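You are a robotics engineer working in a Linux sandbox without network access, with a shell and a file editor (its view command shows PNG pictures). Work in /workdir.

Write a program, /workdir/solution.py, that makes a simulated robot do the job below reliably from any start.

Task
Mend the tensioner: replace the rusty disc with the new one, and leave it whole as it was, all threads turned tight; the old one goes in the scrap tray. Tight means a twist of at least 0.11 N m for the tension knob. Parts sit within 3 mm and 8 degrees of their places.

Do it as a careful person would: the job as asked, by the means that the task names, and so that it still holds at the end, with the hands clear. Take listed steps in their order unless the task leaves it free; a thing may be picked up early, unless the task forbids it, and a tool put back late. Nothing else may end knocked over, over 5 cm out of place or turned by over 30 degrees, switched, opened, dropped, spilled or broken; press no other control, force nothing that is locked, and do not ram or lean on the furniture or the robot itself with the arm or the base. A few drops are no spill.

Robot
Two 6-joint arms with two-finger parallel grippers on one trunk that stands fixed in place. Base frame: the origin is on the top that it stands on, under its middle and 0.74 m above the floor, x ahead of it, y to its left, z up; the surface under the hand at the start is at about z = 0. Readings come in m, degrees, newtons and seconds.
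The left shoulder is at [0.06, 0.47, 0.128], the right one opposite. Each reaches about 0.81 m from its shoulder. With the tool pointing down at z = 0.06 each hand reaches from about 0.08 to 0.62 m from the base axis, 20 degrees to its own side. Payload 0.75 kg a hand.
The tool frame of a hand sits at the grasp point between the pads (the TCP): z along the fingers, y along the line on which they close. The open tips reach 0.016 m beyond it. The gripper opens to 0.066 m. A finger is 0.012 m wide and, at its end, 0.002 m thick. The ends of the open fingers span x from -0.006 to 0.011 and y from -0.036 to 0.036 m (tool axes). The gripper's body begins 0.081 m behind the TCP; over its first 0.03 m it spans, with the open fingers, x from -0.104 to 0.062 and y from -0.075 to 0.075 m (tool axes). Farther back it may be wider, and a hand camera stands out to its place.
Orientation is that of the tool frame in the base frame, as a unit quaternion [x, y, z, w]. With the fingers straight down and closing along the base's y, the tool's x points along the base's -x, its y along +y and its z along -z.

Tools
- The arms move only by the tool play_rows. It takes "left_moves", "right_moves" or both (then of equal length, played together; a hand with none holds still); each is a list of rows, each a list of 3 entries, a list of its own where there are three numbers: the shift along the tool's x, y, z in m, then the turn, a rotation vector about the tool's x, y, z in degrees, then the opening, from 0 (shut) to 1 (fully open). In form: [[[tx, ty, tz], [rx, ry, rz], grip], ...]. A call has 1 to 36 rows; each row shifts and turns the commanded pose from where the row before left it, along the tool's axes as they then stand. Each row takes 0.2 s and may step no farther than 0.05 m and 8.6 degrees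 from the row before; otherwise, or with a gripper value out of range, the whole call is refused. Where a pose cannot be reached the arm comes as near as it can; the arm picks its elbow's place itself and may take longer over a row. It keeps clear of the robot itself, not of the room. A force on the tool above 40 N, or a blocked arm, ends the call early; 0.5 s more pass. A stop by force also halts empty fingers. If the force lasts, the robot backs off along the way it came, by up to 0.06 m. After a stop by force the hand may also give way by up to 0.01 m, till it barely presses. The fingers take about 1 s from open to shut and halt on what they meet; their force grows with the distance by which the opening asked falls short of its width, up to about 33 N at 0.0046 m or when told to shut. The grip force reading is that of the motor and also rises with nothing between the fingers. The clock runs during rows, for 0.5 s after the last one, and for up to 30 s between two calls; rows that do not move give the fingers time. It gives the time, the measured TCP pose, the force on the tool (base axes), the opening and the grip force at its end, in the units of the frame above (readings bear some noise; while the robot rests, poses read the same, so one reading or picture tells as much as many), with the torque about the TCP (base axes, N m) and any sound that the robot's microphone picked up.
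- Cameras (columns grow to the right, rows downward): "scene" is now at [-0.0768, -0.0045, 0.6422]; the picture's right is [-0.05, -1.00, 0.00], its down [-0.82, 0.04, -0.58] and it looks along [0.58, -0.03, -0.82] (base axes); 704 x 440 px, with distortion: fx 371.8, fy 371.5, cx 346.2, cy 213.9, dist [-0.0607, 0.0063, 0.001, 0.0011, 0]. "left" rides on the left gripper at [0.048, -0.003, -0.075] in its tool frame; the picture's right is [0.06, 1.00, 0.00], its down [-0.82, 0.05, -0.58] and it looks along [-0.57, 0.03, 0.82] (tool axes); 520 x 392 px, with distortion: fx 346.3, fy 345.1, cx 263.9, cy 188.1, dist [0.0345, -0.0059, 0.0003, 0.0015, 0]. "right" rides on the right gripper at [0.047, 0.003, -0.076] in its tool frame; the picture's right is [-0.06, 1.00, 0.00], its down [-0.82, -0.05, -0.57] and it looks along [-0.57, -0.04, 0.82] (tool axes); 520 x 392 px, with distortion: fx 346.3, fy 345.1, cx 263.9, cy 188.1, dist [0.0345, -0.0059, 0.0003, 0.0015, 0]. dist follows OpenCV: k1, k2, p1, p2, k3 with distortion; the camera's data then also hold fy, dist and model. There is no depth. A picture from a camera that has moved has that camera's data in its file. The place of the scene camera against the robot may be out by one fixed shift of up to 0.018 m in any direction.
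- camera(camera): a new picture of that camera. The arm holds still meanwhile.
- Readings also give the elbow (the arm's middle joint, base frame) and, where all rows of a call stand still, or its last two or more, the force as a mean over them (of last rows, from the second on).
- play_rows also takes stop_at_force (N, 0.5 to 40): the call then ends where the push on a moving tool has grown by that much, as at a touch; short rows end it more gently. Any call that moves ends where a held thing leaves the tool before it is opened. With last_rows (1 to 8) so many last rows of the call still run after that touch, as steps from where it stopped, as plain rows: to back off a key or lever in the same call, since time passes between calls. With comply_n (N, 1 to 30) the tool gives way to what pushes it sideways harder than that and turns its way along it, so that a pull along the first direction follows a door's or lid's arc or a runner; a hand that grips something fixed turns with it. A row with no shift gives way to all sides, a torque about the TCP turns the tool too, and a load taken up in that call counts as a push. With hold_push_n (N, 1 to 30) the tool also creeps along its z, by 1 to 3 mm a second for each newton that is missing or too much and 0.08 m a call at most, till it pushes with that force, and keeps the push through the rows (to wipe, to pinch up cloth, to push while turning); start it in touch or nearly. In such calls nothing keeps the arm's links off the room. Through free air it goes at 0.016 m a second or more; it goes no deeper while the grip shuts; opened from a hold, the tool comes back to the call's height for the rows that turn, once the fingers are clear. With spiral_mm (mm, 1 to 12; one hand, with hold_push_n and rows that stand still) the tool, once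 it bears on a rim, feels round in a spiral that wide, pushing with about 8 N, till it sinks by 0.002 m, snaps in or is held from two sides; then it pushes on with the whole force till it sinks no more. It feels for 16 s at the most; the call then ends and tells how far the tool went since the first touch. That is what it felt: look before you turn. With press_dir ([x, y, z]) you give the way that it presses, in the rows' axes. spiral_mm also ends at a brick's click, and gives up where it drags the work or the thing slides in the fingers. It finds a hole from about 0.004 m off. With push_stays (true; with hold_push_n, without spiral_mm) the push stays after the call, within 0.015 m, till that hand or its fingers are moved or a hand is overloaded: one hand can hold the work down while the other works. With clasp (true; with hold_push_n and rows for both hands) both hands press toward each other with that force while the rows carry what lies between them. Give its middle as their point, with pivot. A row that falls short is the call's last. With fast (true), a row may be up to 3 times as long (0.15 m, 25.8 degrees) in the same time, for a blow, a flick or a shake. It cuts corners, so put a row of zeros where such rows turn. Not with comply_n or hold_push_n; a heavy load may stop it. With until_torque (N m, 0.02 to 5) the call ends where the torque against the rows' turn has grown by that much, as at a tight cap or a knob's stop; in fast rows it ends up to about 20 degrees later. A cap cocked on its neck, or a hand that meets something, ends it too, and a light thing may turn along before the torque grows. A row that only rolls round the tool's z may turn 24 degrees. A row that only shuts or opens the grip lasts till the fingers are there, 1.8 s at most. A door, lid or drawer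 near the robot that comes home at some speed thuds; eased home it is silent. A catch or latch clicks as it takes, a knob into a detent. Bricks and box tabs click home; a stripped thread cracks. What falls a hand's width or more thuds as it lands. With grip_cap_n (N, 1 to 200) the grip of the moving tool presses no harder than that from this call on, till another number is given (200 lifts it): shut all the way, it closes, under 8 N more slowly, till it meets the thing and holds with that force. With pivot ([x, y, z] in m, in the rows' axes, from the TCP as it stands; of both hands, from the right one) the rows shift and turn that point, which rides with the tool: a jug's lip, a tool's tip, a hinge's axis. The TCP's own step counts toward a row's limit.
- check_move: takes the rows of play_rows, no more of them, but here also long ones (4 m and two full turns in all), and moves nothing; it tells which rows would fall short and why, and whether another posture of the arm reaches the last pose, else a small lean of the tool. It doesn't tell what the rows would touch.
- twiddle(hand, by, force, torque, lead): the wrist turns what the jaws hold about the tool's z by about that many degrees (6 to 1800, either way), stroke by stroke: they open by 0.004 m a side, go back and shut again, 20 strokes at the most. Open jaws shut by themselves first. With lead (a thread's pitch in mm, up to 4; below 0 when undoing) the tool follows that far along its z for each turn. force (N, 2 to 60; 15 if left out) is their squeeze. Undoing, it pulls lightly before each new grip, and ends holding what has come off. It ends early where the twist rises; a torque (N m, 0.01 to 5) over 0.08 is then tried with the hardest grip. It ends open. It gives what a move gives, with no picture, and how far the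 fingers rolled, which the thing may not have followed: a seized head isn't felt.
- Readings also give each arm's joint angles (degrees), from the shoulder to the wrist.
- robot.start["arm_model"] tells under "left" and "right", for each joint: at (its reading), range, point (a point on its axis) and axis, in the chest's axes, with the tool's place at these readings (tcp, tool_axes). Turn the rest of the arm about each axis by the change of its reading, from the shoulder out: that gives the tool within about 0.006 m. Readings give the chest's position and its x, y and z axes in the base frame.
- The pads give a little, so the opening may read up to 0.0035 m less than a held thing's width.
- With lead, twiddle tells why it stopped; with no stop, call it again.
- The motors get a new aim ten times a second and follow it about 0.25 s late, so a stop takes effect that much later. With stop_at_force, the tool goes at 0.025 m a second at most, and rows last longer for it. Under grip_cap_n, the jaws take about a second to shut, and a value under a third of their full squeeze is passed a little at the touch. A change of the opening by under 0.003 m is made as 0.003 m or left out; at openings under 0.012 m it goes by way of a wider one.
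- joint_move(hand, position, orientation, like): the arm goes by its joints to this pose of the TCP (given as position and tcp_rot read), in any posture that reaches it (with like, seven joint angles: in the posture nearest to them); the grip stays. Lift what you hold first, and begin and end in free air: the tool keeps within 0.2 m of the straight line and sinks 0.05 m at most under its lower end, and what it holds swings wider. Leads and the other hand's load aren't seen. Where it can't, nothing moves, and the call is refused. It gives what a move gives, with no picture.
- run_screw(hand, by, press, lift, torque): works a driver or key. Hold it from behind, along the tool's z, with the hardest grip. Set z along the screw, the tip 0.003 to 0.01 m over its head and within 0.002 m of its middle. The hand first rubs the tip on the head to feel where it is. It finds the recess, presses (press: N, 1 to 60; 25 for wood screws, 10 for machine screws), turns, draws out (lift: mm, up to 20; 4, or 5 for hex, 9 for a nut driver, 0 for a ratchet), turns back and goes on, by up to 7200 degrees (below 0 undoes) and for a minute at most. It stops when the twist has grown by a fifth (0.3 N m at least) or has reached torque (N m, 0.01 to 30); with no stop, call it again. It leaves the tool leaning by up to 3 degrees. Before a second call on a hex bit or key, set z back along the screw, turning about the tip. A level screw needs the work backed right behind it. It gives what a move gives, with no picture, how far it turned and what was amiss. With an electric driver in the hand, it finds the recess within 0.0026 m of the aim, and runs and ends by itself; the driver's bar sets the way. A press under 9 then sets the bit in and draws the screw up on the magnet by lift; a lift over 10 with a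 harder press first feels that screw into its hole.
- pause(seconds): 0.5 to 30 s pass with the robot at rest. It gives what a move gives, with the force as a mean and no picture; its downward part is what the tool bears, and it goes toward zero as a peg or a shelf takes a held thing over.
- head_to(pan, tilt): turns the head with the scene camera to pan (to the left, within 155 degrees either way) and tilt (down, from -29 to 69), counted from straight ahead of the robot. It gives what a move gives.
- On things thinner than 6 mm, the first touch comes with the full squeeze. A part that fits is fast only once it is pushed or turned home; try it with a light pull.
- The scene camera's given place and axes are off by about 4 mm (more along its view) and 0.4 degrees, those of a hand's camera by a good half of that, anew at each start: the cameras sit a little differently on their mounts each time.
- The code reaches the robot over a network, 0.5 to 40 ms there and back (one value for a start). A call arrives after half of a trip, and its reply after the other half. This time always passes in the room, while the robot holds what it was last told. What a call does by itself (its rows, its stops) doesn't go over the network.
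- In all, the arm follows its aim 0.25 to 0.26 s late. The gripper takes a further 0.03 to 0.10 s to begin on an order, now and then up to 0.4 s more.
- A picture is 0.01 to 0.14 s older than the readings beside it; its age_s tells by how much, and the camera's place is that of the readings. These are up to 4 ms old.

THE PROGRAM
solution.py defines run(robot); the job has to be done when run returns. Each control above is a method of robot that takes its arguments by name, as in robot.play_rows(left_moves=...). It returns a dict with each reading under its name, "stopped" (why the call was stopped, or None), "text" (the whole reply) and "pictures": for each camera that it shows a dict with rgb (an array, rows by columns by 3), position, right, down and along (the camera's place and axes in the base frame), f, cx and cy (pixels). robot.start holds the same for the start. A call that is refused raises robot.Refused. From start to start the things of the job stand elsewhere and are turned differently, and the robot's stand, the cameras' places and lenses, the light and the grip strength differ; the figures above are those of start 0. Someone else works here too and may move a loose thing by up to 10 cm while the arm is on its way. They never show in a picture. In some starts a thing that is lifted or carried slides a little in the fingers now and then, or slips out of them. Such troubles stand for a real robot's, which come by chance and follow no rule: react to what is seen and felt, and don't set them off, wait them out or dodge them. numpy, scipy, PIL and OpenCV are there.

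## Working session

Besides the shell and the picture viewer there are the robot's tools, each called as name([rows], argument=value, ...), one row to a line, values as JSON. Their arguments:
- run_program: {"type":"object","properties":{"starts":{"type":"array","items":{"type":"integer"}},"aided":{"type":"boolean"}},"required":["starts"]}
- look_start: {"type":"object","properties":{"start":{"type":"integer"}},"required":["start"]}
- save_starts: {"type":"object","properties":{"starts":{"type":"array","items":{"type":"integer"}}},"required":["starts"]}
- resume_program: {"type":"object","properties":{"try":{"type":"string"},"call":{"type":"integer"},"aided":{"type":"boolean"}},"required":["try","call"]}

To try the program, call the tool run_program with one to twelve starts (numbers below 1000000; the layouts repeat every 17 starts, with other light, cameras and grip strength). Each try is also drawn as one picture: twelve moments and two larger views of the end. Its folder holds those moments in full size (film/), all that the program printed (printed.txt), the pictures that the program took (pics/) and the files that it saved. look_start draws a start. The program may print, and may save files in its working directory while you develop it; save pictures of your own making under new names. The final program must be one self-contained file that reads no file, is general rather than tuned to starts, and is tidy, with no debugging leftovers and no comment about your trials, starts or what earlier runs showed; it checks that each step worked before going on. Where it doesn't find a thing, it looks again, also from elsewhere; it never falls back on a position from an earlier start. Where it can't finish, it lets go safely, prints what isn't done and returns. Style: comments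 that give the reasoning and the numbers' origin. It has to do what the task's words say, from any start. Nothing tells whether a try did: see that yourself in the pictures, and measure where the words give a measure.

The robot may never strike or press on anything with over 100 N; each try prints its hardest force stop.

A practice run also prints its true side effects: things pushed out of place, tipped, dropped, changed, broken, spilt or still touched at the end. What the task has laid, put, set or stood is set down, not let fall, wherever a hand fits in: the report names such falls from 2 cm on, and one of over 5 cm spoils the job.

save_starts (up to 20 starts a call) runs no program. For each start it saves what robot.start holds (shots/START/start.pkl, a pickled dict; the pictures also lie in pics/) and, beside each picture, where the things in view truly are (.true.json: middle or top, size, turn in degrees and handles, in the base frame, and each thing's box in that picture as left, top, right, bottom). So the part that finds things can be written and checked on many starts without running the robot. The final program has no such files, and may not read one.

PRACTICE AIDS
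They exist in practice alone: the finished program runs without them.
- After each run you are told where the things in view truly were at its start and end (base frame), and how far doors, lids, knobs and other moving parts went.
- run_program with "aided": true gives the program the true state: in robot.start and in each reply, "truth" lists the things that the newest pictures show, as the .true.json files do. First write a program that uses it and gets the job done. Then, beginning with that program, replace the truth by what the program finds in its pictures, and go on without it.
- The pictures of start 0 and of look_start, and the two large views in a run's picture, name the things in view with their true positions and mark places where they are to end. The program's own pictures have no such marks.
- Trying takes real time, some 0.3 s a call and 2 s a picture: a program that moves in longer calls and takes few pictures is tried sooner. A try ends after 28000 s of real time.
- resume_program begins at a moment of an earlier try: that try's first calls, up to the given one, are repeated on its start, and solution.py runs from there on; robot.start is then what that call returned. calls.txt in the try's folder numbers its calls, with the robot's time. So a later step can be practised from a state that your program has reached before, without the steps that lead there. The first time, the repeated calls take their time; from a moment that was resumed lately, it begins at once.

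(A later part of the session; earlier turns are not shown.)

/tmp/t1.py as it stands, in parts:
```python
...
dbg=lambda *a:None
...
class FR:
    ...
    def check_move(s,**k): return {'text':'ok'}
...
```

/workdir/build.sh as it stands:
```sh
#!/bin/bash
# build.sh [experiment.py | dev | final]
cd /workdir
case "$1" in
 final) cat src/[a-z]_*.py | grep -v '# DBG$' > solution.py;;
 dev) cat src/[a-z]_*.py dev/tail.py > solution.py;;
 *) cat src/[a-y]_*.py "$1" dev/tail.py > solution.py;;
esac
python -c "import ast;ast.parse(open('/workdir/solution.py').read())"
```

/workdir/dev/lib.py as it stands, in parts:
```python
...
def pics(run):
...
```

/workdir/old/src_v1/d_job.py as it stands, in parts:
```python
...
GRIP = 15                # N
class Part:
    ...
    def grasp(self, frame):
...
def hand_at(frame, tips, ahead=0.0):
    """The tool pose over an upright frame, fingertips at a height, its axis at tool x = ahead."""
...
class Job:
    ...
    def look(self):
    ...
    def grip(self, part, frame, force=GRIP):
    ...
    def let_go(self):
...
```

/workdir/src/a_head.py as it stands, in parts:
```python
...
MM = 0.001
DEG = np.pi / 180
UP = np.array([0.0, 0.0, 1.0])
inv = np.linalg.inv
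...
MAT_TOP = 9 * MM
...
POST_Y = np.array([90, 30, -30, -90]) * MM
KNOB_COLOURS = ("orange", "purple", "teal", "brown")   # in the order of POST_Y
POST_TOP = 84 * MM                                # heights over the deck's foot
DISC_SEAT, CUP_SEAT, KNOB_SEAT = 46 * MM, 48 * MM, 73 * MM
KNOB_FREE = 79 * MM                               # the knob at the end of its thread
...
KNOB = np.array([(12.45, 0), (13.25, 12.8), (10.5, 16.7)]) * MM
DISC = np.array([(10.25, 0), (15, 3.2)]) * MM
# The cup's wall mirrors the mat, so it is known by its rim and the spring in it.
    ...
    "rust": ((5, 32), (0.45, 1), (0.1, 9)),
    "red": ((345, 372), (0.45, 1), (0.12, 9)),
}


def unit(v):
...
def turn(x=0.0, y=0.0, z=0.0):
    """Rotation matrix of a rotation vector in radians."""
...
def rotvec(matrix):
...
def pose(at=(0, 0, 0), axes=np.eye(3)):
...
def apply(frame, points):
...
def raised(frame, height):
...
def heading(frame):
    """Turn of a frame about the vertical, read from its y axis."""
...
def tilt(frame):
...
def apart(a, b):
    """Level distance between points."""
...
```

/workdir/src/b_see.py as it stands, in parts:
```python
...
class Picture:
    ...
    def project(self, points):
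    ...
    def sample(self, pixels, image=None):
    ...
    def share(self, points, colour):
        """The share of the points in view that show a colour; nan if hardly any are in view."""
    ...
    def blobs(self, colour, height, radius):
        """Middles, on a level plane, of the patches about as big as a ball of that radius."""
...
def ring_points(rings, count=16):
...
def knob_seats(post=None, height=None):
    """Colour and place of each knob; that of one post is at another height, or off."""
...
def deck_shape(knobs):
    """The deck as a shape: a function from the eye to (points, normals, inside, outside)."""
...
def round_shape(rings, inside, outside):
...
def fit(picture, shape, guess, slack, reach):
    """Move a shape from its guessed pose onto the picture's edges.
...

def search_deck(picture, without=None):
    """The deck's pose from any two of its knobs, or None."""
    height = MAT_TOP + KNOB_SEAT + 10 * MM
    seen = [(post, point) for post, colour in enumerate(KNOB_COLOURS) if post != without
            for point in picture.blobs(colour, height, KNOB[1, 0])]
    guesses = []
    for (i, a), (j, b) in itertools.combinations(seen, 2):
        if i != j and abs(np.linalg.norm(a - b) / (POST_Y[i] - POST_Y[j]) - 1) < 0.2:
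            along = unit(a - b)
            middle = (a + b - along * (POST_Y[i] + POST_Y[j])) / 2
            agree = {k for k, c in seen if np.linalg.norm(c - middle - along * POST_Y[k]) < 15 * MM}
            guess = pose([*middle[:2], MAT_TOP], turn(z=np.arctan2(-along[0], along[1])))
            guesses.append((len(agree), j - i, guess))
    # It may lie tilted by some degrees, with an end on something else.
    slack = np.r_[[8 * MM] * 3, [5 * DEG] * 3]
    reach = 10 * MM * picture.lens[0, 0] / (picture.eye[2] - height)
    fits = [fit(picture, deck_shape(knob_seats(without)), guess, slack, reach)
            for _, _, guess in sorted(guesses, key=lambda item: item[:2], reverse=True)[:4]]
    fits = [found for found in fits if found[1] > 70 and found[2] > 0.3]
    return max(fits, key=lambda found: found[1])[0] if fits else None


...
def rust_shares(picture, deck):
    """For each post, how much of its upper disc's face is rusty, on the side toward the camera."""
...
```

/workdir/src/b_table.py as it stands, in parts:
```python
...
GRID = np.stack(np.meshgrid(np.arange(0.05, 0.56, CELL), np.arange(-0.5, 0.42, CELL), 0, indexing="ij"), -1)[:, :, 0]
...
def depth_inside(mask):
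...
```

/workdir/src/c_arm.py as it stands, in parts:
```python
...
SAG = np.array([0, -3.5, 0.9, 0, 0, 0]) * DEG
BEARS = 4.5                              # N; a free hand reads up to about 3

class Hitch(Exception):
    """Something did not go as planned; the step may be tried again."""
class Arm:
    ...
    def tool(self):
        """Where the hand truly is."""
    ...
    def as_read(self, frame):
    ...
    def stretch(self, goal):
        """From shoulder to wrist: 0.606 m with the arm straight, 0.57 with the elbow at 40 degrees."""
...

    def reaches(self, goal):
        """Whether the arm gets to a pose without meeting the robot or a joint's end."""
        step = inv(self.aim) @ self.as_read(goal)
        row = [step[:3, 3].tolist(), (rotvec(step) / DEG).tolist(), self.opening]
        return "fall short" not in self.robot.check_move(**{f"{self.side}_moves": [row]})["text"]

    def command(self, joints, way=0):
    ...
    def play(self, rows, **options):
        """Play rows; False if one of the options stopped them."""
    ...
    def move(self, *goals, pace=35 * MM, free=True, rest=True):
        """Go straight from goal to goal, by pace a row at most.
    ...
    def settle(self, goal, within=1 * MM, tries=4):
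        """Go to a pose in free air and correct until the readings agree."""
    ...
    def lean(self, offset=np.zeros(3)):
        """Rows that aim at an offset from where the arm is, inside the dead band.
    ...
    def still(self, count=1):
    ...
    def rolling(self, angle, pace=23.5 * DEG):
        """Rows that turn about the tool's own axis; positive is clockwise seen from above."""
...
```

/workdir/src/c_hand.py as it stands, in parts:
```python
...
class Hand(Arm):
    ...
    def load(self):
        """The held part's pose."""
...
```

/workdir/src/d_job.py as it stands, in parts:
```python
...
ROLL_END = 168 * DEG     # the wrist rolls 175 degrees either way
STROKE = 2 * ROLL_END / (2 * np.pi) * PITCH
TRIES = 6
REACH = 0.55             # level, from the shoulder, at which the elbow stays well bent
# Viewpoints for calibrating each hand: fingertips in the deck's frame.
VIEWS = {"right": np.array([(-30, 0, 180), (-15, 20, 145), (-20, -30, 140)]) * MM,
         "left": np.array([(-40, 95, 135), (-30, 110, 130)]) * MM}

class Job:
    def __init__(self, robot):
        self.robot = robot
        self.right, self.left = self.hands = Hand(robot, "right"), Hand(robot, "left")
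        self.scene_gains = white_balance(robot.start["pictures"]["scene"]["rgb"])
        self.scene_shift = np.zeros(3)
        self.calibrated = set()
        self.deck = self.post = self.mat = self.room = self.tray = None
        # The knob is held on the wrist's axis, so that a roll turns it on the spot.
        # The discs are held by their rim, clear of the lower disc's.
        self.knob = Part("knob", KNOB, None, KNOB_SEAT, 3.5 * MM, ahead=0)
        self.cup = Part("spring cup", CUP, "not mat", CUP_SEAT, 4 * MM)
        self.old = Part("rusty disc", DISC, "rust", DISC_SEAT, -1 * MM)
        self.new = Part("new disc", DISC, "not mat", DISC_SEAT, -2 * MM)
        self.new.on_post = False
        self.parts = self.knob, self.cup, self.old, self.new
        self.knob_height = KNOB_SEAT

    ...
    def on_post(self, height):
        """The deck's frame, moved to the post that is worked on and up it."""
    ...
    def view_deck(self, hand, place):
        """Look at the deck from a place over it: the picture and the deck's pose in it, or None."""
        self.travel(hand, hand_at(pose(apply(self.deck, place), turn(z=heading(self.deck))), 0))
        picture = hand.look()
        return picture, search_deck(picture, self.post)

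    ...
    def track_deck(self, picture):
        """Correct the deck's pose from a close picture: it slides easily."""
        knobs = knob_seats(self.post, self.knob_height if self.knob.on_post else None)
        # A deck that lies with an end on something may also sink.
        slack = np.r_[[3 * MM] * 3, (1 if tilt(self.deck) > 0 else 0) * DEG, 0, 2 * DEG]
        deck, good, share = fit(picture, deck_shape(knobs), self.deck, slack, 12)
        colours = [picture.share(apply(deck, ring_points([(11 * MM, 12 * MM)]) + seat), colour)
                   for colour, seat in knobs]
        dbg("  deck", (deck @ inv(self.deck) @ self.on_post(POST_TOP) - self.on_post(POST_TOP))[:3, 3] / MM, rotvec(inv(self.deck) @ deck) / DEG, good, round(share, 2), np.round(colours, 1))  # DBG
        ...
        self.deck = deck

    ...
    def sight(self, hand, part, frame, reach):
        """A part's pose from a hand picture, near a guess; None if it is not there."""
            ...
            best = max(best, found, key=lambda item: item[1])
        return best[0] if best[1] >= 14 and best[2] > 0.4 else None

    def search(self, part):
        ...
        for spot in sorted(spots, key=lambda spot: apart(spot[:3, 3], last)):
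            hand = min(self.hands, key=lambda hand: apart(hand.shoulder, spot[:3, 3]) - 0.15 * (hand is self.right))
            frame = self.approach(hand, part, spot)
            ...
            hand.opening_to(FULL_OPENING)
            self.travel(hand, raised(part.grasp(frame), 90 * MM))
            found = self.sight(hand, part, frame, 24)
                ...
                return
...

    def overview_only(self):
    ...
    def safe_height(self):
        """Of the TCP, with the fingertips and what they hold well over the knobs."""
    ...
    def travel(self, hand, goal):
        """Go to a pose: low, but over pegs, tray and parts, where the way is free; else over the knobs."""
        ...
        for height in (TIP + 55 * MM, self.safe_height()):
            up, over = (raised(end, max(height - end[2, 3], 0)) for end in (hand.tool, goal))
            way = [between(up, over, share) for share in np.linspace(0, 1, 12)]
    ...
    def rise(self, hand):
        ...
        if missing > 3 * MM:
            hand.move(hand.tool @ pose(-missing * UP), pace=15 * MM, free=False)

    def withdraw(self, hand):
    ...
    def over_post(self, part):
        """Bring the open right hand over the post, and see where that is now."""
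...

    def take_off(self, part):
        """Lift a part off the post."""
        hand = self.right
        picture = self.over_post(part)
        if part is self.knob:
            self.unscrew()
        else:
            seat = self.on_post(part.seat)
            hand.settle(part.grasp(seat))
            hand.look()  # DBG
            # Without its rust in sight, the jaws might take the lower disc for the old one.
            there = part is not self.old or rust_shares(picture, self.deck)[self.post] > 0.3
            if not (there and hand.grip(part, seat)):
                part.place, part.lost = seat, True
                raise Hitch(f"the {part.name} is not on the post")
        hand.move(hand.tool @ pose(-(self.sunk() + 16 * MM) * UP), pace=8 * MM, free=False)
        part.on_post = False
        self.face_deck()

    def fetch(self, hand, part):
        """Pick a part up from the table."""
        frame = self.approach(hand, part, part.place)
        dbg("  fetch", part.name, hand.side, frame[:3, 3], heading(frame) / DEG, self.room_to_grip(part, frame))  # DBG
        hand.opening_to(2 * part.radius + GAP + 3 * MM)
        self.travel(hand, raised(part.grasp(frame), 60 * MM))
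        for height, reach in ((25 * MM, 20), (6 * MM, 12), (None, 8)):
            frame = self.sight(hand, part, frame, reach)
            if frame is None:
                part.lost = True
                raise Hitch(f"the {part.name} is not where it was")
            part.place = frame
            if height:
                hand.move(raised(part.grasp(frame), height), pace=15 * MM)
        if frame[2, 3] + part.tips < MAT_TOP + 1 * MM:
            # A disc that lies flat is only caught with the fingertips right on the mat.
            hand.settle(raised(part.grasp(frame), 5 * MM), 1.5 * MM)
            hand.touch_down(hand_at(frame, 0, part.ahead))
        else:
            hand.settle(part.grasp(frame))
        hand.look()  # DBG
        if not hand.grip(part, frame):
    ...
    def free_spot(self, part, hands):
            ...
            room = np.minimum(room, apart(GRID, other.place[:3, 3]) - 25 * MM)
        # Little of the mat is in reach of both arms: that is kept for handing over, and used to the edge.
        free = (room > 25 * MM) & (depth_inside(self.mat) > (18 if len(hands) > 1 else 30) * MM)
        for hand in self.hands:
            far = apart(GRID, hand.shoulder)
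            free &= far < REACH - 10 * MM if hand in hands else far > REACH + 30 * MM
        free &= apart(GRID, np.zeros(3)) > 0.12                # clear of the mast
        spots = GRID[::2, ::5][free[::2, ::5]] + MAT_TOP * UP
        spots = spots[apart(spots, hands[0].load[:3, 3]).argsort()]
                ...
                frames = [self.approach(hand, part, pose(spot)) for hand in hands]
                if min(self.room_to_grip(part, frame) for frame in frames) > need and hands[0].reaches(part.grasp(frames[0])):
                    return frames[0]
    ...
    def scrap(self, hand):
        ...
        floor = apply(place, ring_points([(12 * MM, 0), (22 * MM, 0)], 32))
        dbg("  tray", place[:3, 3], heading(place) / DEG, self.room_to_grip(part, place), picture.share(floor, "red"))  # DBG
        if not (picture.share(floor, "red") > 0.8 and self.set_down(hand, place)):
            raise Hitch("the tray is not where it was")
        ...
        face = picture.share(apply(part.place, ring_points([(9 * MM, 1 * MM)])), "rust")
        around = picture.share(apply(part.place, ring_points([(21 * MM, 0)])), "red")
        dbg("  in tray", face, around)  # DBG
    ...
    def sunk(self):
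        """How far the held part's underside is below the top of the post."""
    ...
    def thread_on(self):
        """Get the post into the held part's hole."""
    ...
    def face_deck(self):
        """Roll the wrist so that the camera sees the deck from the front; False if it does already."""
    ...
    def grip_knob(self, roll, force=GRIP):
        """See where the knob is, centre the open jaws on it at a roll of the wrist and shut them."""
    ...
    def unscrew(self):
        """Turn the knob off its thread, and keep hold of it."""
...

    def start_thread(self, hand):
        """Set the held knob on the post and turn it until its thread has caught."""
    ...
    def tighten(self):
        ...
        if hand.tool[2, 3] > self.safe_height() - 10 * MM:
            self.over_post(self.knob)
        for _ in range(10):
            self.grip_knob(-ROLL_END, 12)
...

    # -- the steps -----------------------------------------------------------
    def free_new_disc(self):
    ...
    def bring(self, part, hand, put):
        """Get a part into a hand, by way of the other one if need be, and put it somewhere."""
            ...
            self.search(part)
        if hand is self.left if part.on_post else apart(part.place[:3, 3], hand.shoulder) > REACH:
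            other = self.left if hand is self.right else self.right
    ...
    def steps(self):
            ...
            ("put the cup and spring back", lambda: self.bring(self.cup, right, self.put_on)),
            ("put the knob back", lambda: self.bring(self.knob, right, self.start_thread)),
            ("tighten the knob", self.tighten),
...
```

```bash
cd /workdir && cat > /tmp/t3.py <<'E'
import sys; sys.path.insert(0,'/workdir/dev')
from lib import *
def rim_contrast(picture, seat):
    rim = apply(seat, ring_points([(13.5 * MM, -3 * MM), (17.5 * MM, -3 * MM)], 48)).reshape(2, -1, 3)
    front = unit(rim[0] - seat[:3, 3])[:, :2] @ unit((picture.eye - seat[:3, 3])[:2]) > 0.55
    inside, outside = picture.sample(picture.project(rim[:, front])).sum(-1) + 1
    return np.log(inside / outside)
for s,ks in ((0,(143,146,156)),(13,(167,172,109,111)),(4,(108,110,112)),(6,(107,109,111)),(7,(125,127,129)),(14,(115,117,119)),(5,(168,170,172))):
    P=pics(f'012_start{s}')
    for i in ks:
        if i in P:
            p=P[i]; d=search_deck(p,2); d=p.K['deck'] if d is None or i>140 else d
            c=rim_contrast(p,d@pose((0,POST_Y[2],DISC_SEAT))); print(s,i,np.abs(c).mean().round(2),np.median(np.abs(c)).round(2),np.percentile(-c,70).round(2),c.round(1))
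E
python /tmp/t3.py
```

```text
0 143 0.52 0.58 0.74 [-0.9 -0.8 -0.6 -0.3 -0.   0.  -0.2 -0.5 -0.7 -0.6 -0.3 -0.4 -0.8 -0.9 -0.9]
0 146 0.51 0.52 0.67 [-0.9 -0.8 -0.7 -0.5 -0.1  0.2  0.1 -0.2 -0.5 -0.7 -0.4 -0.2 -0.6 -0.9 -1. ]
13 167 0.1 0.11 0.13 [-0.2 -0.1 -0.1 -0.1 -0.1 -0.1 -0.1 -0.1 -0.1 -0.1 -0.1 -0.1 -0.1 -0.1 -0.1]
13 172 0.12 0.12 0.14 [-0.1 -0.1 -0.1 -0.2 -0.2 -0.2 -0.1 -0.1 -0.1 -0.1 -0.1 -0.1 -0.1 -0.1 -0.1]
13 109 0.14 0.15 0.16 [-0.2 -0.1 -0.1 -0.2 -0.2 -0.2 -0.1 -0.1 -0.1 -0.2 -0.1 -0.1 -0.2 -0.1 -0.1]
13 111 0.2 0.17 0.2 [-0.1 -0.1 -0.2 -0.2 -0.2 -0.3 -0.4 -0.4 -0.2 -0.2 -0.2 -0.2 -0.2 -0.1 -0.1]
4 108 0.34 0.35 0.23 [-0.5 -0.5 -0.4 -0.2  0.1  0.5  0.8  0.8  0.7  0.1 -0.2 -0.1  0.1  0.  -0.3]
4 110 0.35 0.33 0.29 [-0.3 -0.5 -0.5 -0.4 -0.3  0.   0.4  0.7  0.6  0.6  0.1 -0.3 -0.3 -0.1 -0.1]
4 112 0.34 0.31 0.29 [-0.4 -0.3 -0.1  0.3  0.6  0.6  0.3 -0.1 -0.3 -0.1  0.  -0.3 -0.6 -0.7]
6 107 0.18 0.18 0.19 [-0.1 -0.2 -0.2 -0.2 -0.2 -0.2 -0.2 -0.2 -0.2 -0.2 -0.2 -0.2 -0.2 -0.2 -0.2]
6 109 0.19 0.17 0.19 [-0.1 -0.1 -0.2 -0.2 -0.2 -0.2 -0.3 -0.3 -0.2 -0.2 -0.1 -0.1 -0.1 -0.1 -0.1]
6 111 0.12 0.11 0.13 [-0.1 -0.1 -0.1 -0.1 -0.2 -0.2 -0.2 -0.1 -0.1 -0.1 -0.1 -0.1 -0.1 -0.1 -0.1]
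7 125 0.41 0.32 0.16 [-0.6 -0.5 -0.3 -0.2  0.2  0.7  0.8  0.8  0.3 -0.1  0.1  0.4  0.3 -0.2 -0.7]
7 127 0.38 0.35 0.15 [-0.5 -0.5 -0.5 -0.3 -0.2  0.2  0.7  0.8  0.8  0.4 -0.1 -0.1  0.4  0.3 -0.1]
7 129 0.35 0.38 0.4 [-0.6 -0.4 -0.1  0.4  0.6  0.4 -0.1 -0.3  0.   0.3  0.1 -0.4 -0.6 -0.6]
14 115 0.37 0.36 0.15 [-0.5 -0.4 -0.3 -0.2  0.   0.4  0.8  0.8  0.7  0.1 -0.1  0.2  0.4  0.2 -0.4]
14 117 0.36 0.32 0.22 [-0.2 -0.4 -0.5 -0.4 -0.3 -0.   0.3  0.8  0.8  0.7  0.1 -0.2  0.   0.3  0.2]
14 119 0.38 0.26 0.33 [-0.5 -0.4 -0.1  0.1  0.5  0.5  0.2 -0.2 -0.2  0.3  0.2 -0.1 -0.7 -0.8 -0.9]
```

```bash
cd /workdir && cat > /tmp/t3.py <<'E'
import sys; sys.path.insert(0,'/workdir/dev')
from lib import *
for s,ks in ((13,(248,250,251,252,253,284,285,286,287,288,289,290)),(0,(199,201,202,203,204,205,206,207))):
  L=load(f'012_start{s}')
  for i in ks:
    n,k,r=L[i]
    if 'right_position' in r: print(s,i,r['time'],len(k['right_moves']),r['right_position'],r['right_joint angles'][-1],r['right_grip_width'],r['right_finger_force'],r['right_contact_force'],r['right_ft_torque'])
for s in (0,13,5):
    P=pics(f'012_start{s}'); out=[]
    for i,p in P.items():
        if p.K['side']!='right' or p.K['deck'] is None or p.K['post'] is None or p.K['held']: continue
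        if not(i<60 or i>(206 if s==0 else 290)) or i>372 or (s==5 and i>60): continue
        h=p.K['knob_height']
        d,good,sh=fit(p,deck_shape(knob_seats(2)),p.K['deck'],np.r_[[3*MM]*3,0,0,2*DEG],12)
        f,g,sh=fit(p,round_shape(KNOB,'teal','not teal'),d@pose((0,POST_Y[2],0.076)),np.r_[0.3*MM,0.3*MM,5*MM,0,0,0],10)
        out.append(f"{i}:{h/MM:.1f}/{apply(inv(d),f[:3,3])[2]/MM:.1f}({g})")
    print(s,*out)
E
python /tmp/t3.py
```

```text
13 248 396.2 5 [0.3158, -0.1316, 0.1211] 51.8 0.0255 20.9 [-1.2, -0.9, -1.7] [0.02, 0.0, 0.02]
13 250 397.9 6 [0.316, -0.1306, 0.1117] 51.9 0.0252 19.8 [-0.5, -2.2, 9.8] [-0.18, 0.06, 0.04]
13 252 400.5 11 [0.3322, -0.1403, 0.1116] -91.2 0.0 10.9 [0.4, -2.1, -0.5] [0.03, -0.07, 0.03]
13 253 401.9 2 [0.331, -0.1391, 0.1123] -91.2 0.0339 0.0 [-0.7, -1.5, -1.5] [0.01, -0.04, 0.01]
13 285 453.7 7 [0.3246, -0.1228, 0.1117] 47.9 0.0252 19.0 [1.7, 2.1, 4.9] [-0.07, 0.02, 0.02]
13 287 456.4 11 [0.3245, -0.1208, 0.1103] -166.6 0.0248 17.1 [2.6, 5.4, -3.5] [-0.06, 0.0, -0.2]
13 288 460.1 16 [0.3249, -0.1174, 0.1096] 168.6 0.0241 21.6 [2.0, 3.6, -4.3] [0.04, -0.24, 0.03]
13 289 461.2 3 [0.3237, -0.1197, 0.1096] 169.2 0.0241 21.1 [-0.1, -0.4, -11.6] [0.2, 0.01, 0.02]
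13 290 461.9 1 [0.3236, -0.1197, 0.1096] 169.2 0.0241 21.3 [3.0, 1.7, -3.7] [-0.01, 0.16, 0.02]
0 199 283.9 5 [0.3157, -0.0728, 0.1164] 56.1 0.0259 18.4 [-0.1, -0.5, 0.7] [0.05, -0.02, 0.0]
0 201 285.6 6 [0.3152, -0.0731, 0.1076] 56.1 0.0259 19.3 [-0.3, -1.0, 13.0] [-0.15, 0.09, 0.05]
0 203 288.9 11 [0.3171, -0.0714, 0.1061] -167.5 0.025 17.7 [0.7, 2.4, -1.3] [0.13, -0.08, -0.03]
0 204 292.6 16 [0.3179, -0.0675, 0.1046] 167.5 0.0243 19.5 [5.2, 8.3, -2.8] [-0.06, -0.01, 0.04]
0 205 293.7 3 [0.3167, -0.0689, 0.1047] 167.9 0.0243 18.9 [-0.9, -0.5, -12.1] [0.14, -0.05, -0.05]
0 206 294.4 1 [0.3167, -0.0689, 0.1047] 167.9 0.0243 19.0 [0.2, -0.8, -4.7] [0.02, 0.0, 0.0]
0 207 295.5 2 [0.3168, -0.0688, 0.1049] 167.9 0.0352 0.0 [-0.1, -1.5, -1.1] [0.04, 0.0, 0.02]
0 11:73.0/73.2(34) 19:73.9/73.0(21) 25:74.9/74.1(24) 32:75.8/75.1(29) 40:76.7/75.8(24) 46:77.7/77.2(24) 52:78.6/77.4(25) 209:78.1/77.4(27) 219:77.1/76.9(31) 226:76.2/75.9(28) 234:75.3/75.0(23) 241:74.3/73.7(27) 249:73.4/73.3(25) 257:73.0/72.1(28)
13 11:73.0/73.6(37) 18:73.9/74.1(32) 25:74.9/75.3(31) 31:75.8/76.1(33) 39:76.7/77.1(35) 45:77.7/77.9(34) 52:78.6/79.0(30) 293:78.1/78.4(30) 303:77.1/77.6(31) 313:76.2/76.8(30) 323:75.3/75.6(29) 331:74.3/74.8(23) 340:73.4/73.8(30) 350:73.0/72.9(32) 358:73.0/72.3(30) 368:73.0/71.4(28)
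5 11:73.0/73.3(34) 18:73.9/73.8(24) 24:74.9/74.5(30) 30:75.8/75.8(28) 38:76.7/76.3(31) 44:77.7/77.5(28) 50:78.6/78.5(25)
```

```bash
cd /workdir && python - <<'E'
def sub(f,pairs):
    s=open(f).read()
    for a,b in pairs:
        assert s.count(a)==1,(f,a,s.count(a))
        s=s.replace(a,b)
    open(f,'w').write(s)
def cut(f,a,b,new):
    s=open(f).read(); i=s.index(a); j=s.index(b,i); open(f,'w').write(s[:i]+new+s[j:])
sub('src/a_head.py',[("DISC = np.array([(10.25, 0), (15, 3.2)]) * MM","DISC = np.array([(10.25, 0), (15, 4)]) * MM"),
 ('''    "red": ((345, 372), (0.45, 1), (0.12, 9)),
''','''    "red": ((345, 372), (0.45, 1), (0.12, 9)),
    "pink": ((335, 372), (0.12, 1), (0.12, 9)),       # the red tray where it shines
''')])
cut('src/b_see.py','def search_deck(','    # It may lie tilted','''def search_deck(picture, without=None, yaw=None):
    """The deck's pose from any two of its knobs, or from one and its yaw; None if it is not found."""
    height = MAT_TOP + KNOB_SEAT + 10 * MM
    seen = [(post, point) for post, colour in enumerate(KNOB_COLOURS) if post != without
            for point in picture.blobs(colour, height, KNOB[1, 0])]
    guesses = []
    for (i, a), (j, b) in itertools.combinations_with_replacement(seen, 2):
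        if a is b and yaw is not None:
            along = turn(z=yaw)[:, 1]
        elif i != j and abs(np.linalg.norm(a - b) / (POST_Y[i] - POST_Y[j]) - 1) < 0.2:
            along = unit(a - b)
        else:
            continue
        middle = (a + b - along * (POST_Y[i] + POST_Y[j])) / 2
        agree = {k for k, c in seen if np.linalg.norm(c - middle - along * POST_Y[k]) < 15 * MM}
        guesses.append((len(agree), j - i, pose([*middle[:2], MAT_TOP], turn(z=np.arctan2(-along[0], along[1])))))
''')
s=open('src/b_see.py').read().rstrip('\n')
s+='''


def lower_disc_seen(picture, seat):
    """Whether the polished rim under a seat mirrors lights and darks; the bare deck is evenly shaded."""
    rims = apply(seat, ring_points([(13.5 * MM, -3 * MM), (17.5 * MM, -3 * MM)], 48)).reshape(2, -1, 3)
    front = unit((rims[0] - seat[:3, 3])[:, :2]) @ unit((picture.eye - seat[:3, 3])[:2]) > 0.55
    inside, outside = picture.sample(picture.project(rims[:, front])).sum(-1) + 1
    dbg("  lower disc", np.log(inside / outside).std())  # DBG
    return np.log(inside / outside).std() > 0.15           # about 0.3 with the disc, under 0.1 without


'''
open('src/b_see.py','w').write(s)
sub('src/c_arm.py',[('''    def reaches(self, goal):
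        """Whether the arm gets to a pose without meeting the robot or a joint's end."""
        step = inv(self.aim) @ self.as_read(goal)
        row = [step[:3, 3].tolist(), (rotvec(step) / DEG).tolist(), self.opening]
        return "fall short" not in self.robot.check_move(**{f"{self.side}_moves": [row]})["text"]
''','''    def eased(self, goal):
        """A pose on the way, leaning outward as far as it takes to keep the elbow bent."""
        axis = unit(np.cross(goal[:3, 3] - self.shoulder, UP))
        for angle in np.arange(20) * DEG:
            leaning = pose(goal[:3, 3], turn(*(angle * axis)) @ goal[:3, :3])
            if self.stretch(leaning) < 0.572:
                break
        return leaning

    def reaches(self, points, margin=0.0):
        """Which points on the table the upright hand gets to, with the forearm clear of the head's mast."""
        out = (points - self.shoulder)[..., :2]
        part = np.clip(-out @ self.shoulder[:2] / (out ** 2).sum(-1), 0, 1)
        passes = np.linalg.norm(self.shoulder[:2] + part[..., None] * out, axis=-1)
        return (np.linalg.norm(out, axis=-1) < REACH - margin) & (passes > MAST + margin)
'''),
("BEARS = 4.5 ","REACH = 0.565                            # level, from the shoulder: the elbow is then bent by 35 degrees\nMAST = 0.169                             # check_move refuses an arm that passes the mast any closer\nBEARS = 4.5 ")])
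J='src/d_job.py'
sub(J,[("REACH = 0.55             # level, from the shoulder, at which the elbow stays well bent\n","LIGHT = 12               # N: a grip in which the knob can shift, so that it does not drag the deck\nTWIST = 0.19             # N m: the 0.11 asked for, with room for the wrist's friction and the reading's noise\n"),
 ('"left": np.array([(-40, 95, 135), (-30, 110, 130)]) * MM}','"left": np.array([(-20, 75, 150), (0, 100, 140)]) * MM}'),
 ("        # The discs are held by their rim, clear of the lower disc's.\n","        # The rusty disc is held by its upper half: any lower, and the disc under it may come too.\n"),
 ('DISC_SEAT, -1 * MM)','DISC_SEAT, 1.5 * MM)'),('DISC_SEAT, -2 * MM)','DISC_SEAT, -1 * MM)'),
 ("        self.travel(hand, hand_at(pose(apply(self.deck, place), turn(z=heading(self.deck))), 0))\n        picture = hand.look()\n        return picture, search_deck(picture, self.post)",
  "        yaw = heading(self.deck)\n        self.travel(hand, hand.eased(hand_at(pose(apply(self.deck, place), turn(z=yaw)), 0)))\n        picture = hand.look()\n        return picture, search_deck(picture, self.post, yaw)"),
 ("        slack = np.r_[[3 * MM] * 3, (1 if tilt(self.deck) > 0 else 0) * DEG, 0, 2 * DEG]","        sinks = tilt(self.deck) > 1 * DEG\n        slack = np.r_[3 * MM, 3 * MM, (0.1 + 0.4 * sinks) * MM, 0.2 * sinks * DEG, 0, 2 * DEG]"),
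 ("        return best[0] if best[1] >= 14 and best[2] > 0.4 else None","        return best[0] if best[1] >= 12 and best[2] > (0.5 if part.rings is DISC else 0.3) else None"),
 ("            up, over = (raised(end, max(height - end[2, 3], 0)) for end in (hand.tool, goal))","            up, over = (hand.eased(raised(end, max(height - end[2, 3], 0))) for end in (hand.tool, goal))"),
 ("            hand.move(hand.tool @ pose(-missing * UP), pace=15 * MM, free=False)\n","            hand.move(hand.eased(hand.tool @ pose(-missing * UP)), pace=15 * MM, free=False)\n        if hand is self.right and hand.joints[5] < -15 * DEG:\n            self.face_deck()                               # else the short way round passes the wrist's end\n"),
 ("        self.travel(hand, raised(part.grasp(frame), 60 * MM))","        self.travel(hand, hand.eased(raised(part.grasp(frame), 60 * MM)))"),
 ("            self.travel(hand, raised(part.grasp(frame), 90 * MM))","            self.travel(hand, hand.eased(raised(part.grasp(frame), 90 * MM)))"),
 ("        if frame[2, 3] + part.tips < MAT_TOP + 1 * MM:","        if frame[2, 3] + part.height < MAT_TOP + 8 * MM:"),
 ("            hand.settle(raised(part.grasp(frame), 5 * MM), 1.5 * MM)","            hand.settle(hand_at(frame, 4 * MM, part.ahead), 1.5 * MM)"),
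 ('picture.share(floor, "red"))  # DBG','picture.share(floor, "pink"))  # DBG'),('if not (picture.share(floor, "red") > 0.8','if not (picture.share(floor, "pink") > 0.8'),
 ('ring_points([(21 * MM, 0)])), "red")','ring_points([(21 * MM, 0)])), "pink")'),
])
cut(J,"        for height, reach in ((25 * MM, 20)","        if frame[2, 3] + part.height <",'''        for height, reach in ((25 * MM, 20), (6 * MM, 12), (None, 8)):
            found = self.sight(hand, part, frame, reach)
            if found is not None:
                part.place = frame = found
            elif height:                                   # from closest, the hand's shadow may hide it
                part.lost = True
                raise Hitch(f"the {part.name} is not where it was")
            if height:
                hand.move(raised(part.grasp(frame), height), pace=15 * MM)
''')
cut(J,"    def take_off(self, part):","    def fetch(",'''    def take_off(self, part):
        """Lift a part off the post."""
        hand = self.right
        picture = self.over_post(part)
        seat = self.on_post(part.seat)
        if part is self.knob:
            self.unscrew()
        elif part is self.cup:
            self.grip_on_post(part, seat)
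        elif rust_shares(picture, self.deck)[self.post] > 0.3:
            self.part_discs(seat)
        else:
            part.place, part.lost = seat, True
            raise Hitch(f"the {part.name} is not on the post")
        self.slide_to(-16 * MM)
        part.on_post = False
        self.face_deck()

    def grip_on_post(self, part, seat):
        self.right.settle(part.grasp(seat), 0.7 * MM)
        self.right.look()  # DBG
        if not self.right.grip(part, seat):
            part.place, part.lost = seat, True
            raise Hitch(f"the {part.name} is not on the post")

    def slide_to(self, depth):
        """Move the held part along the post until it is sunk by so much."""
        hand = self.right
        hand.move(hand.tool @ pose((depth - self.sunk()) * UP), pace=8 * MM, free=False)

    def part_discs(self, seat):
        """Lift the rusty disc most of the way, and see that the disc under it has stayed."""
        hand = self.right
        for _ in range(3):
            self.grip_on_post(self.old, seat)
            self.slide_to(9 * MM)
            if lower_disc_seen(hand.look(), seat):
                return
            self.slide_to(POST_TOP - DISC_SEAT - 2 * MM)
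            hand.let_go()
            self.old.tips += 0.6 * MM
        self.old.tips -= 1.8 * MM
        raise Hitch("the two discs do not part")

''')
cut(J,"        # Little of the mat is in reach","        spots = GRID[::2",'''        # Little of the mat is in reach of both arms: that is kept for handing over, and used to the edge.
        free = (room > 25 * MM) & (depth_inside(self.mat) > (18 if len(hands) > 1 else 30) * MM)
        for hand in self.hands:
            free &= hand.reaches(GRID, 8 * MM) if hand in hands else apart(GRID, hand.shoulder) > REACH
''')
sub(J,[(" > need and hands[0].reaches(part.grasp(frames[0])):"," > need:")])
cut(J,"    def start_thread(self, hand):","    # -- the steps",'''    def set_on(self, hand):
        """Stand the held knob on the start of its thread."""
        self.thread_on()
        self.knob_height = KNOB_FREE
        hand.let_go()                                      # it rights itself, and is gripped anew for turning

    def tighten(self):
        """Turn the knob down, stroke by stroke, until it is tight."""
        hand = self.right
        if hand.tool[2, 3] > self.safe_height() - 10 * MM:
            self.over_post(self.knob)
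        for _ in range(12):
            near = self.knob_height < KNOB_SEAT + 1.5 * STROKE
            self.grip_knob(-ROLL_END, GRIP if near else LIGHT)
            hand.play(hand.lean(-3 * MM * self.deck[:3, 2]))             # a slight push lets the thread catch
            while hand.joints[5] < ROLL_END - 20 * DEG:
                if hand.play(hand.rolling(ROLL_END - hand.joints[5], (8 if near else 23.5) * DEG), until_torque=0.1):
                    break
                dbg("  torque stop", hand.joints[5] / DEG, hand.torque)  # DBG
                if self.twist_holds():
                    hand.let_go()
                    return self.face_deck()
            self.knob_height = max(self.knob_height - STROKE, KNOB_SEAT)
            dbg("  stroke", hand.reply["time"], self.knob_height / MM, hand.force, hand.torque, hand.width)  # DBG
            hand.let_go()
        raise Hitch("the knob does not get tight")

    def twist_holds(self):
        """Creep on with the hardest grip until the twist is reached; False if it does not build up.

        On its seat, the knob's twist grows by about 0.006 N m a degree.
        """
        hand, twists = self.right, []
        hand.play(hand.lean(), grip_cap_n=33)
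        while len(twists) < 16 and hand.joints[5] < ROLL_END + 2 * DEG:
            hand.play(hand.rolling(2.5 * DEG) + hand.still(2))
            twists.append(hand.torque[2])
            dbg("    twist", hand.joints[5] / DEG, hand.torque, hand.force, hand.width)  # DBG
            if len(twists) >= 3 and not 0.06 < np.mean(twists[-3:]) < TWIST:
                return np.mean(twists[-3:]) >= TWIST
        return False

    def measure_knob(self, picture):
        """The knob's height on the post from a close picture, to about 1 mm; None if it is not there."""
        slack = np.r_[0.3 * MM, 0.3 * MM, 5 * MM, 0, 0, 0]
        frame, good, _ = fit(picture, self.knob.shape, self.on_post((KNOB_SEAT + KNOB_FREE) / 2), slack, 10)
        dbg("  knob height", apply(inv(self.deck), frame[:3, 3])[2] / MM, good)  # DBG
        return apply(inv(self.deck), frame[:3, 3])[2] if good >= 12 else None

''')
sub(J,[("        if hand is self.left if part.on_post else apart(part.place[:3, 3], hand.shoulder) > 0.54:" if False else "        if hand is self.left if part.on_post else apart(part.place[:3, 3], hand.shoulder) > REACH:",
 "        in_reach = hand is self.right if part.on_post else hand.reaches(part.place[:3, 3])\n        if not in_reach:"),
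 ("self.bring(self.knob, right, self.start_thread)","self.bring(self.knob, right, self.set_on)"),
 ("        self.over_post(self.knob)\n        self.overview_only()",'''        height = self.measure_knob(self.over_post(self.knob))
        if height is None or abs(height - KNOB_SEAT) > 2.5 * MM:
            raise Hitch("the knob does not sit at its height")
        self.overview_only()'''),
 ("            hand = min(self.hands, key=lambda hand: apart(hand.shoulder, spot[:3, 3]) - 0.15 * (hand is self.right))","            hand = self.right if self.right.reaches(spot[:3, 3]) else self.left"),
])
E
grep -n "reaches\|REACH" src/*.py | cut -c1-170; python /tmp/t1.py | cut -c1-215; cat > /tmp/t3.py <<'E'
import sys; sys.path.insert(0,'/workdir/dev')
from lib import *
for s in (0,1,4,5,6,7,14,13):
    P=pics(f'012_start{s}')
    L=[i for i,p in P.items() if p.K['side']=='left'][:2]
    for i in L:
        p=P[i]; d=search_deck(p,2,heading(p.K['deck'])); print(s,i,None if d is None else ((rotvec(p.K['deck'][:3,:3]@d[:3,:3].T)/DEG).round(1),((d-p.K['deck'])[:3,3]/MM).round(1)))
E
python /tmp/t3.py
```

```text
src/b_see.py:199:    reaches = [reach * 0.7 ** k for k in range(9) if reach * 0.7 ** k > 2] + [2, 2]
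src/b_see.py:200:    for reach in reaches:
src/c_arm.py:13:REACH = 0.565                            # level, from the shoulder: the elbow is then bent by 35 degrees
src/c_arm.py:90:    def reaches(self, points, margin=0.0):
src/c_arm.py:95:        return (np.linalg.norm(out, axis=-1) < REACH - margin) & (passes > MAST + margin)
src/d_job.py:164:            hand = self.right if self.right.reaches(spot[:3, 3]) else self.left
src/d_job.py:350:            free &= hand.reaches(GRID, 8 * MM) if hand in hands else apart(GRID, hand.shoulder) > REACH
src/d_job.py:574:        in_reach = hand is self.right if part.on_post else hand.reaches(part.place[:3, 3])
0 deck [ 0.322 -0.048] tilt 0.0 new room 15 yaw 0 | kno [-68  -2] 0 @[ 0.254 -0.08 ] r10 | spr [-68 -52] 0 @[ 0.254 -0.13 ] r11 | rus [-100   38] 88 @[ 0.222 -0.04 ] r11 | tray [0.298 0.201] 0 room 70 | L stretch 0.
1 deck [ 0.268 -0.095] tilt 0.0 new room 14 yaw 30 | kno [-66   5] 0 @[ 0.202 -0.12 ] r10 | spr [-66 -45] 0 @[ 0.202 -0.17 ] r11 | rus [-66  65] 0 @[ 0.202 -0.06 ] r8 | tray [0.239 0.153] 0 room 69 | L stretch 0.580
2 deck [ 0.256 -0.081] tilt 0.0 new room 15 yaw 30 | kno [-66   1] 0 @[ 0.19 -0.11] r10 | spr [-66 -49] 0 @[ 0.19 -0.16] r11 | rus [ 98 111] -88 @[0.354 0.   ] r11 | tray [0.243 0.173] 0 room 76 | L stretch 0.564 R 
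3 deck [ 0.319 -0.035] tilt 0.0 new room 64 yaw -1 | kno [-68  -5] -1 @[ 0.25 -0.07] r10 | spr [-72 -55] -1 @[ 0.246 -0.12 ] r11 | rus [-100   35] -89 @[ 0.218 -0.03 ] r11 | tray [0.294 0.149] -1 room 13 | L stretch
4 deck [ 0.225 -0.029] tilt 0.0 new room 20 yaw 0 | kno [-71 -31] 0 @[ 0.154 -0.09 ] r10 | spr [ 85 -31] 88 @[ 0.31 -0.09] r11 | rus [97 39] -88 @[ 0.322 -0.02 ] r10 | tray [0.202 0.159] 0 room 15 | L stretch 0.511 
5 deck [ 0.202 -0.034] tilt 5.5 new room 36 yaw -3 | kno [101 -86] -91 @[ 0.302 -0.15 ] r12 | spr [-103  -86] -63 @[ 0.098 -0.15 ] r13 | rus [105  74] -91 @[0.306 0.01 ] r8 | tray [0.192 0.133] 85 room 6 | L stretch
6 deck [ 0.271 -0.044] tilt 0.0 new room 13 yaw 30 | kno [-69 -16] 0 @[ 0.202 -0.09 ] r10 | spr [91 14] 88 @[ 0.362 -0.06 ] r11 | rus [-77  34] 0 @[ 0.194 -0.04 ] r7 | tray [0.258 0.235] 0 room 97 | L stretch 0.538 
7 deck [ 0.272 -0.096] tilt 8.4 new room 2 yaw 63 | kno [-88  -4] -85 @[ 0.186 -0.13 ] r10 | spr [-84 -54] -85 @[ 0.19 -0.18] r10 | rus [-72 186] 33 @[0.202 0.06 ] r5 | tray [0.261 0.198] 3 room 96 | L stretch 0.591
8 deck [ 0.32  -0.035] tilt 4.5 new room 68 yaw 0 | kno [102  15] 88 @[ 0.422 -0.05 ] r13 | spr [ 98 -45] 88 @[ 0.418 -0.11 ] r10 | rus [-102    5] -88 @[ 0.218 -0.06 ] r10 | tray [0.308 0.143] 88 room 17 | L stretc
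9 deck [ 0.259 -0.087] tilt 0.0 new room 16 yaw -0 | kno [-69  -3] -0 @[ 0.19 -0.12] r10 | spr [-69 -53] -0 @[ 0.19 -0.17] r11 | rus [-69  97] -0 @[ 0.19 -0.02] r8 | tray [0.246 0.149] -0 room 57 | L stretch 0.570 R
10 deck [ 0.222 -0.042] tilt 0.0 new room 31 yaw -0 | kno [-68 -18] -0 @[ 0.154 -0.09 ] r10 | spr [84 22] 88 @[ 0.306 -0.05 ] r11 | rus [96 72] -88 @[0.318 0.   ] r10 | tray [0.207 0.175] -0 room 39 | L stretch 0.52
11 deck [ 0.22  -0.026] tilt 0.0 new room 45 yaw 0 | kno [86 16] 88 @[ 0.306 -0.04 ] r10 | spr [ 82 -34] 88 @[ 0.302 -0.09 ] r11 | rus [94 66] 88 @[0.314 0.01 ] r5 | tray [0.194 0.174] 0 room 24 | L stretch 0.508 R 
12 deck [ 0.326 -0.042] tilt 0.0 new room 42 yaw -0 | kno [-68   2] -0 @[ 0.258 -0.07 ] r10 | spr [-68 -48] -0 @[ 0.258 -0.12 ] r11 | rus [-100   42] 88 @[ 0.226 -0.03 ] r11 | tray [0.305 0.157] -0 room 22 | L stret
13 deck [ 0.301 -0.085] tilt 4.1 new room 74 yaw -1 | kno [101   5] 87 @[ 0.402 -0.11 ] r11 | spr [101 -55] 87 @[ 0.402 -0.17 ] r12 | rus [-103   65] 87 @[ 0.198 -0.05 ] r13 | tray [0.293 0.089] 87 room 13 | L stret
14 deck [ 0.208 -0.044] tilt 0.0 new room 27 yaw -0 | kno [-66 -36] -0 @[ 0.142 -0.11 ] r10 | spr [82 24] -88 @[ 0.29 -0.05] r11 | rus [98 74] 88 @[0.306 0.   ] r11 | tray [0.19  0.137] -0 room 12 | L stretch 0.520 
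15 deck [ 0.26  -0.093] tilt 0.0 new room 11 yaw 60 | kno [-66   3] 0 @[ 0.194 -0.12 ] r10 | spr [-66 -47] 0 @[ 0.194 -0.17 ] r11 | rus [-66  83] 0 @[ 0.194 -0.04 ] r8 | tray [0.243 0.185] 0 room 99 | L stretch 0.57
16 deck [ 0.317 -0.074] tilt 0.0 new room 21 yaw 0 | kno [-67   4] 0 @[ 0.25 -0.1 ] r10 | spr [-67 -46] 0 @[ 0.25 -0.15] r11 | rus [-99  44] 88 @[ 0.218 -0.06 ] r10 | tray [0.289 0.156] 0 room 52 | L stretch 0.581 R
0 103 (array([-0.2, -0.3, -5.4]), array([ 7.7,  8. , -0.1]))
0 105 (array([-0.2, -0.1, -0.2]), array([ 0.9,  3.1, -1.4]))
1 110 (array([ 0.5, -2. , -4.8]), array([0.5, 7.7, 1.7]))
1 112 None
4 102 (array([0. , 3.1, 5.2]), array([  3.7, -14.8,   0.3]))
4 104 (array([-0.2,  3.6,  5.2]), array([  4. , -13.1,  -1.8]))
5 224 (array([ 1.5, -2. ,  0.7]), array([-14.6,  -2.5,   3. ]))
5 226 (array([ 1.7, -1.8,  0.6]), array([-13.9,  -2.9,   4. ]))
6 101 (array([0.9, 3.2, 1.4]), array([ 0.5, -9.3,  3.6]))
6 103 (array([0.6, 3.7, 1.5]), array([ 0.3, -7.5,  2.5]))
7 119 (array([0.8, 2.8, 2.4]), array([  2.9, -16.5,   5.6]))
7 121 (array([0.4, 3.1, 2.8]), array([  2.1, -15.1,   4.3]))
14 109 None
14 111 None
13 103 (array([ 0.8,  1.1, -4.1]), array([3.9, 2.2, 2.1]))
13 105 (array([ 0.6,  1.1, -4. ]), array([4.4, 1.6, 1.1]))
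```

```bash
cd /workdir && sed -i 's/else apart(GRID, hand.shoulder) > REACH$/else apart(GRID, hand.shoulder) > REACH + 30 * MM/' src/d_job.py && python /tmp/t1.py | cut -d'|' -f2-4 && ./build.sh dev
```

```text
 kno [-68 -22] 0 @[ 0.254 -0.1  ] r10 | spr [-68 -72] 0 @[ 0.254 -0.15 ] r11 | rus [-100   18] -88 @[ 0.222 -0.06 ] r11 
 kno [-66   5] 0 @[ 0.202 -0.12 ] r10 | spr [-66 -45] 0 @[ 0.202 -0.17 ] r11 | rus [-66  65] 0 @[ 0.202 -0.06 ] r8 
 kno [-66  -9] 0 @[ 0.19 -0.12] r10 | spr [-66 -59] 0 @[ 0.19 -0.17] r11 | rus [ 98 111] -88 @[0.354 0.   ] r11 
 kno [-68 -35] -1 @[ 0.25 -0.1 ] r10 | spr [-68 -85] -1 @[ 0.25 -0.15] r11 | rus [-100    5] -89 @[ 0.218 -0.06 ] r12 
 kno [ 85 -31] -88 @[ 0.31 -0.09] r10 | spr [-67 -61] 0 @[ 0.158 -0.12 ] r11 | rus [97 39] -88 @[ 0.322 -0.02 ] r10 
 kno [101 -86] -91 @[ 0.302 -0.15 ] r12 | spr [-103  -86] -63 @[ 0.098 -0.15 ] r13 | rus [105  74] -91 @[0.306 0.01 ] r8 
 kno [-69 -36] 0 @[ 0.202 -0.11 ] r10 | spr [91 14] 88 @[ 0.362 -0.06 ] r11 | rus [-73  24] 0 @[ 0.198 -0.05 ] r8 
 kno [-88  -4] -85 @[ 0.186 -0.13 ] r10 | spr [-84 -54] -85 @[ 0.19 -0.18] r10 | rus [-72 186] 33 @[0.202 0.06 ] r5 
 kno [102  15] 88 @[ 0.422 -0.05 ] r13 | spr [ 98 -45] 88 @[ 0.418 -0.11 ] r10 | rus [-102    5] -88 @[ 0.218 -0.06 ] r10 
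 kno [-69  -3] -0 @[ 0.19 -0.12] r10 | spr [-69 -53] -0 @[ 0.19 -0.17] r11 | rus [-69  97] -0 @[ 0.19 -0.02] r8 
 kno [-68 -48] -0 @[ 0.154 -0.12 ] r10 | spr [92  2] 88 @[ 0.314 -0.07 ] r11 | rus [96 52] -88 @[ 0.318 -0.02 ] r10 
 kno [ 86 -34] 88 @[ 0.306 -0.09 ] r10 | spr [-82 -64] -30 @[ 0.138 -0.12 ] r11 | rus [82 26] -88 @[ 0.302 -0.03 ] r6 
 kno [-68 -28] -0 @[ 0.258 -0.1  ] r10 | spr [-68 -78] -0 @[ 0.258 -0.15 ] r11 | rus [-100   12] -88 @[ 0.226 -0.06 ] r11 
 kno [101   5] 87 @[ 0.402 -0.11 ] r11 | spr [101 -55] 87 @[ 0.402 -0.17 ] r12 | rus [-103   65] 87 @[ 0.198 -0.05 ] r13 
 kno [-70 -46] -0 @[ 0.138 -0.12 ] r10 | spr [ 82 -36] -88 @[ 0.29 -0.11] r11 | rus [98 54] -88 @[ 0.306 -0.02 ] r11 
 kno [-66   3] 0 @[ 0.194 -0.12 ] r10 | spr [-66 -47] 0 @[ 0.194 -0.17 ] r11 | rus [-66  83] 0 @[ 0.194 -0.04 ] r8 
 kno [-67   4] 0 @[ 0.25 -0.1 ] r10 | spr [-67 -46] 0 @[ 0.25 -0.15] r11 | rus [-99  44] 88 @[ 0.218 -0.06 ] r10 
```

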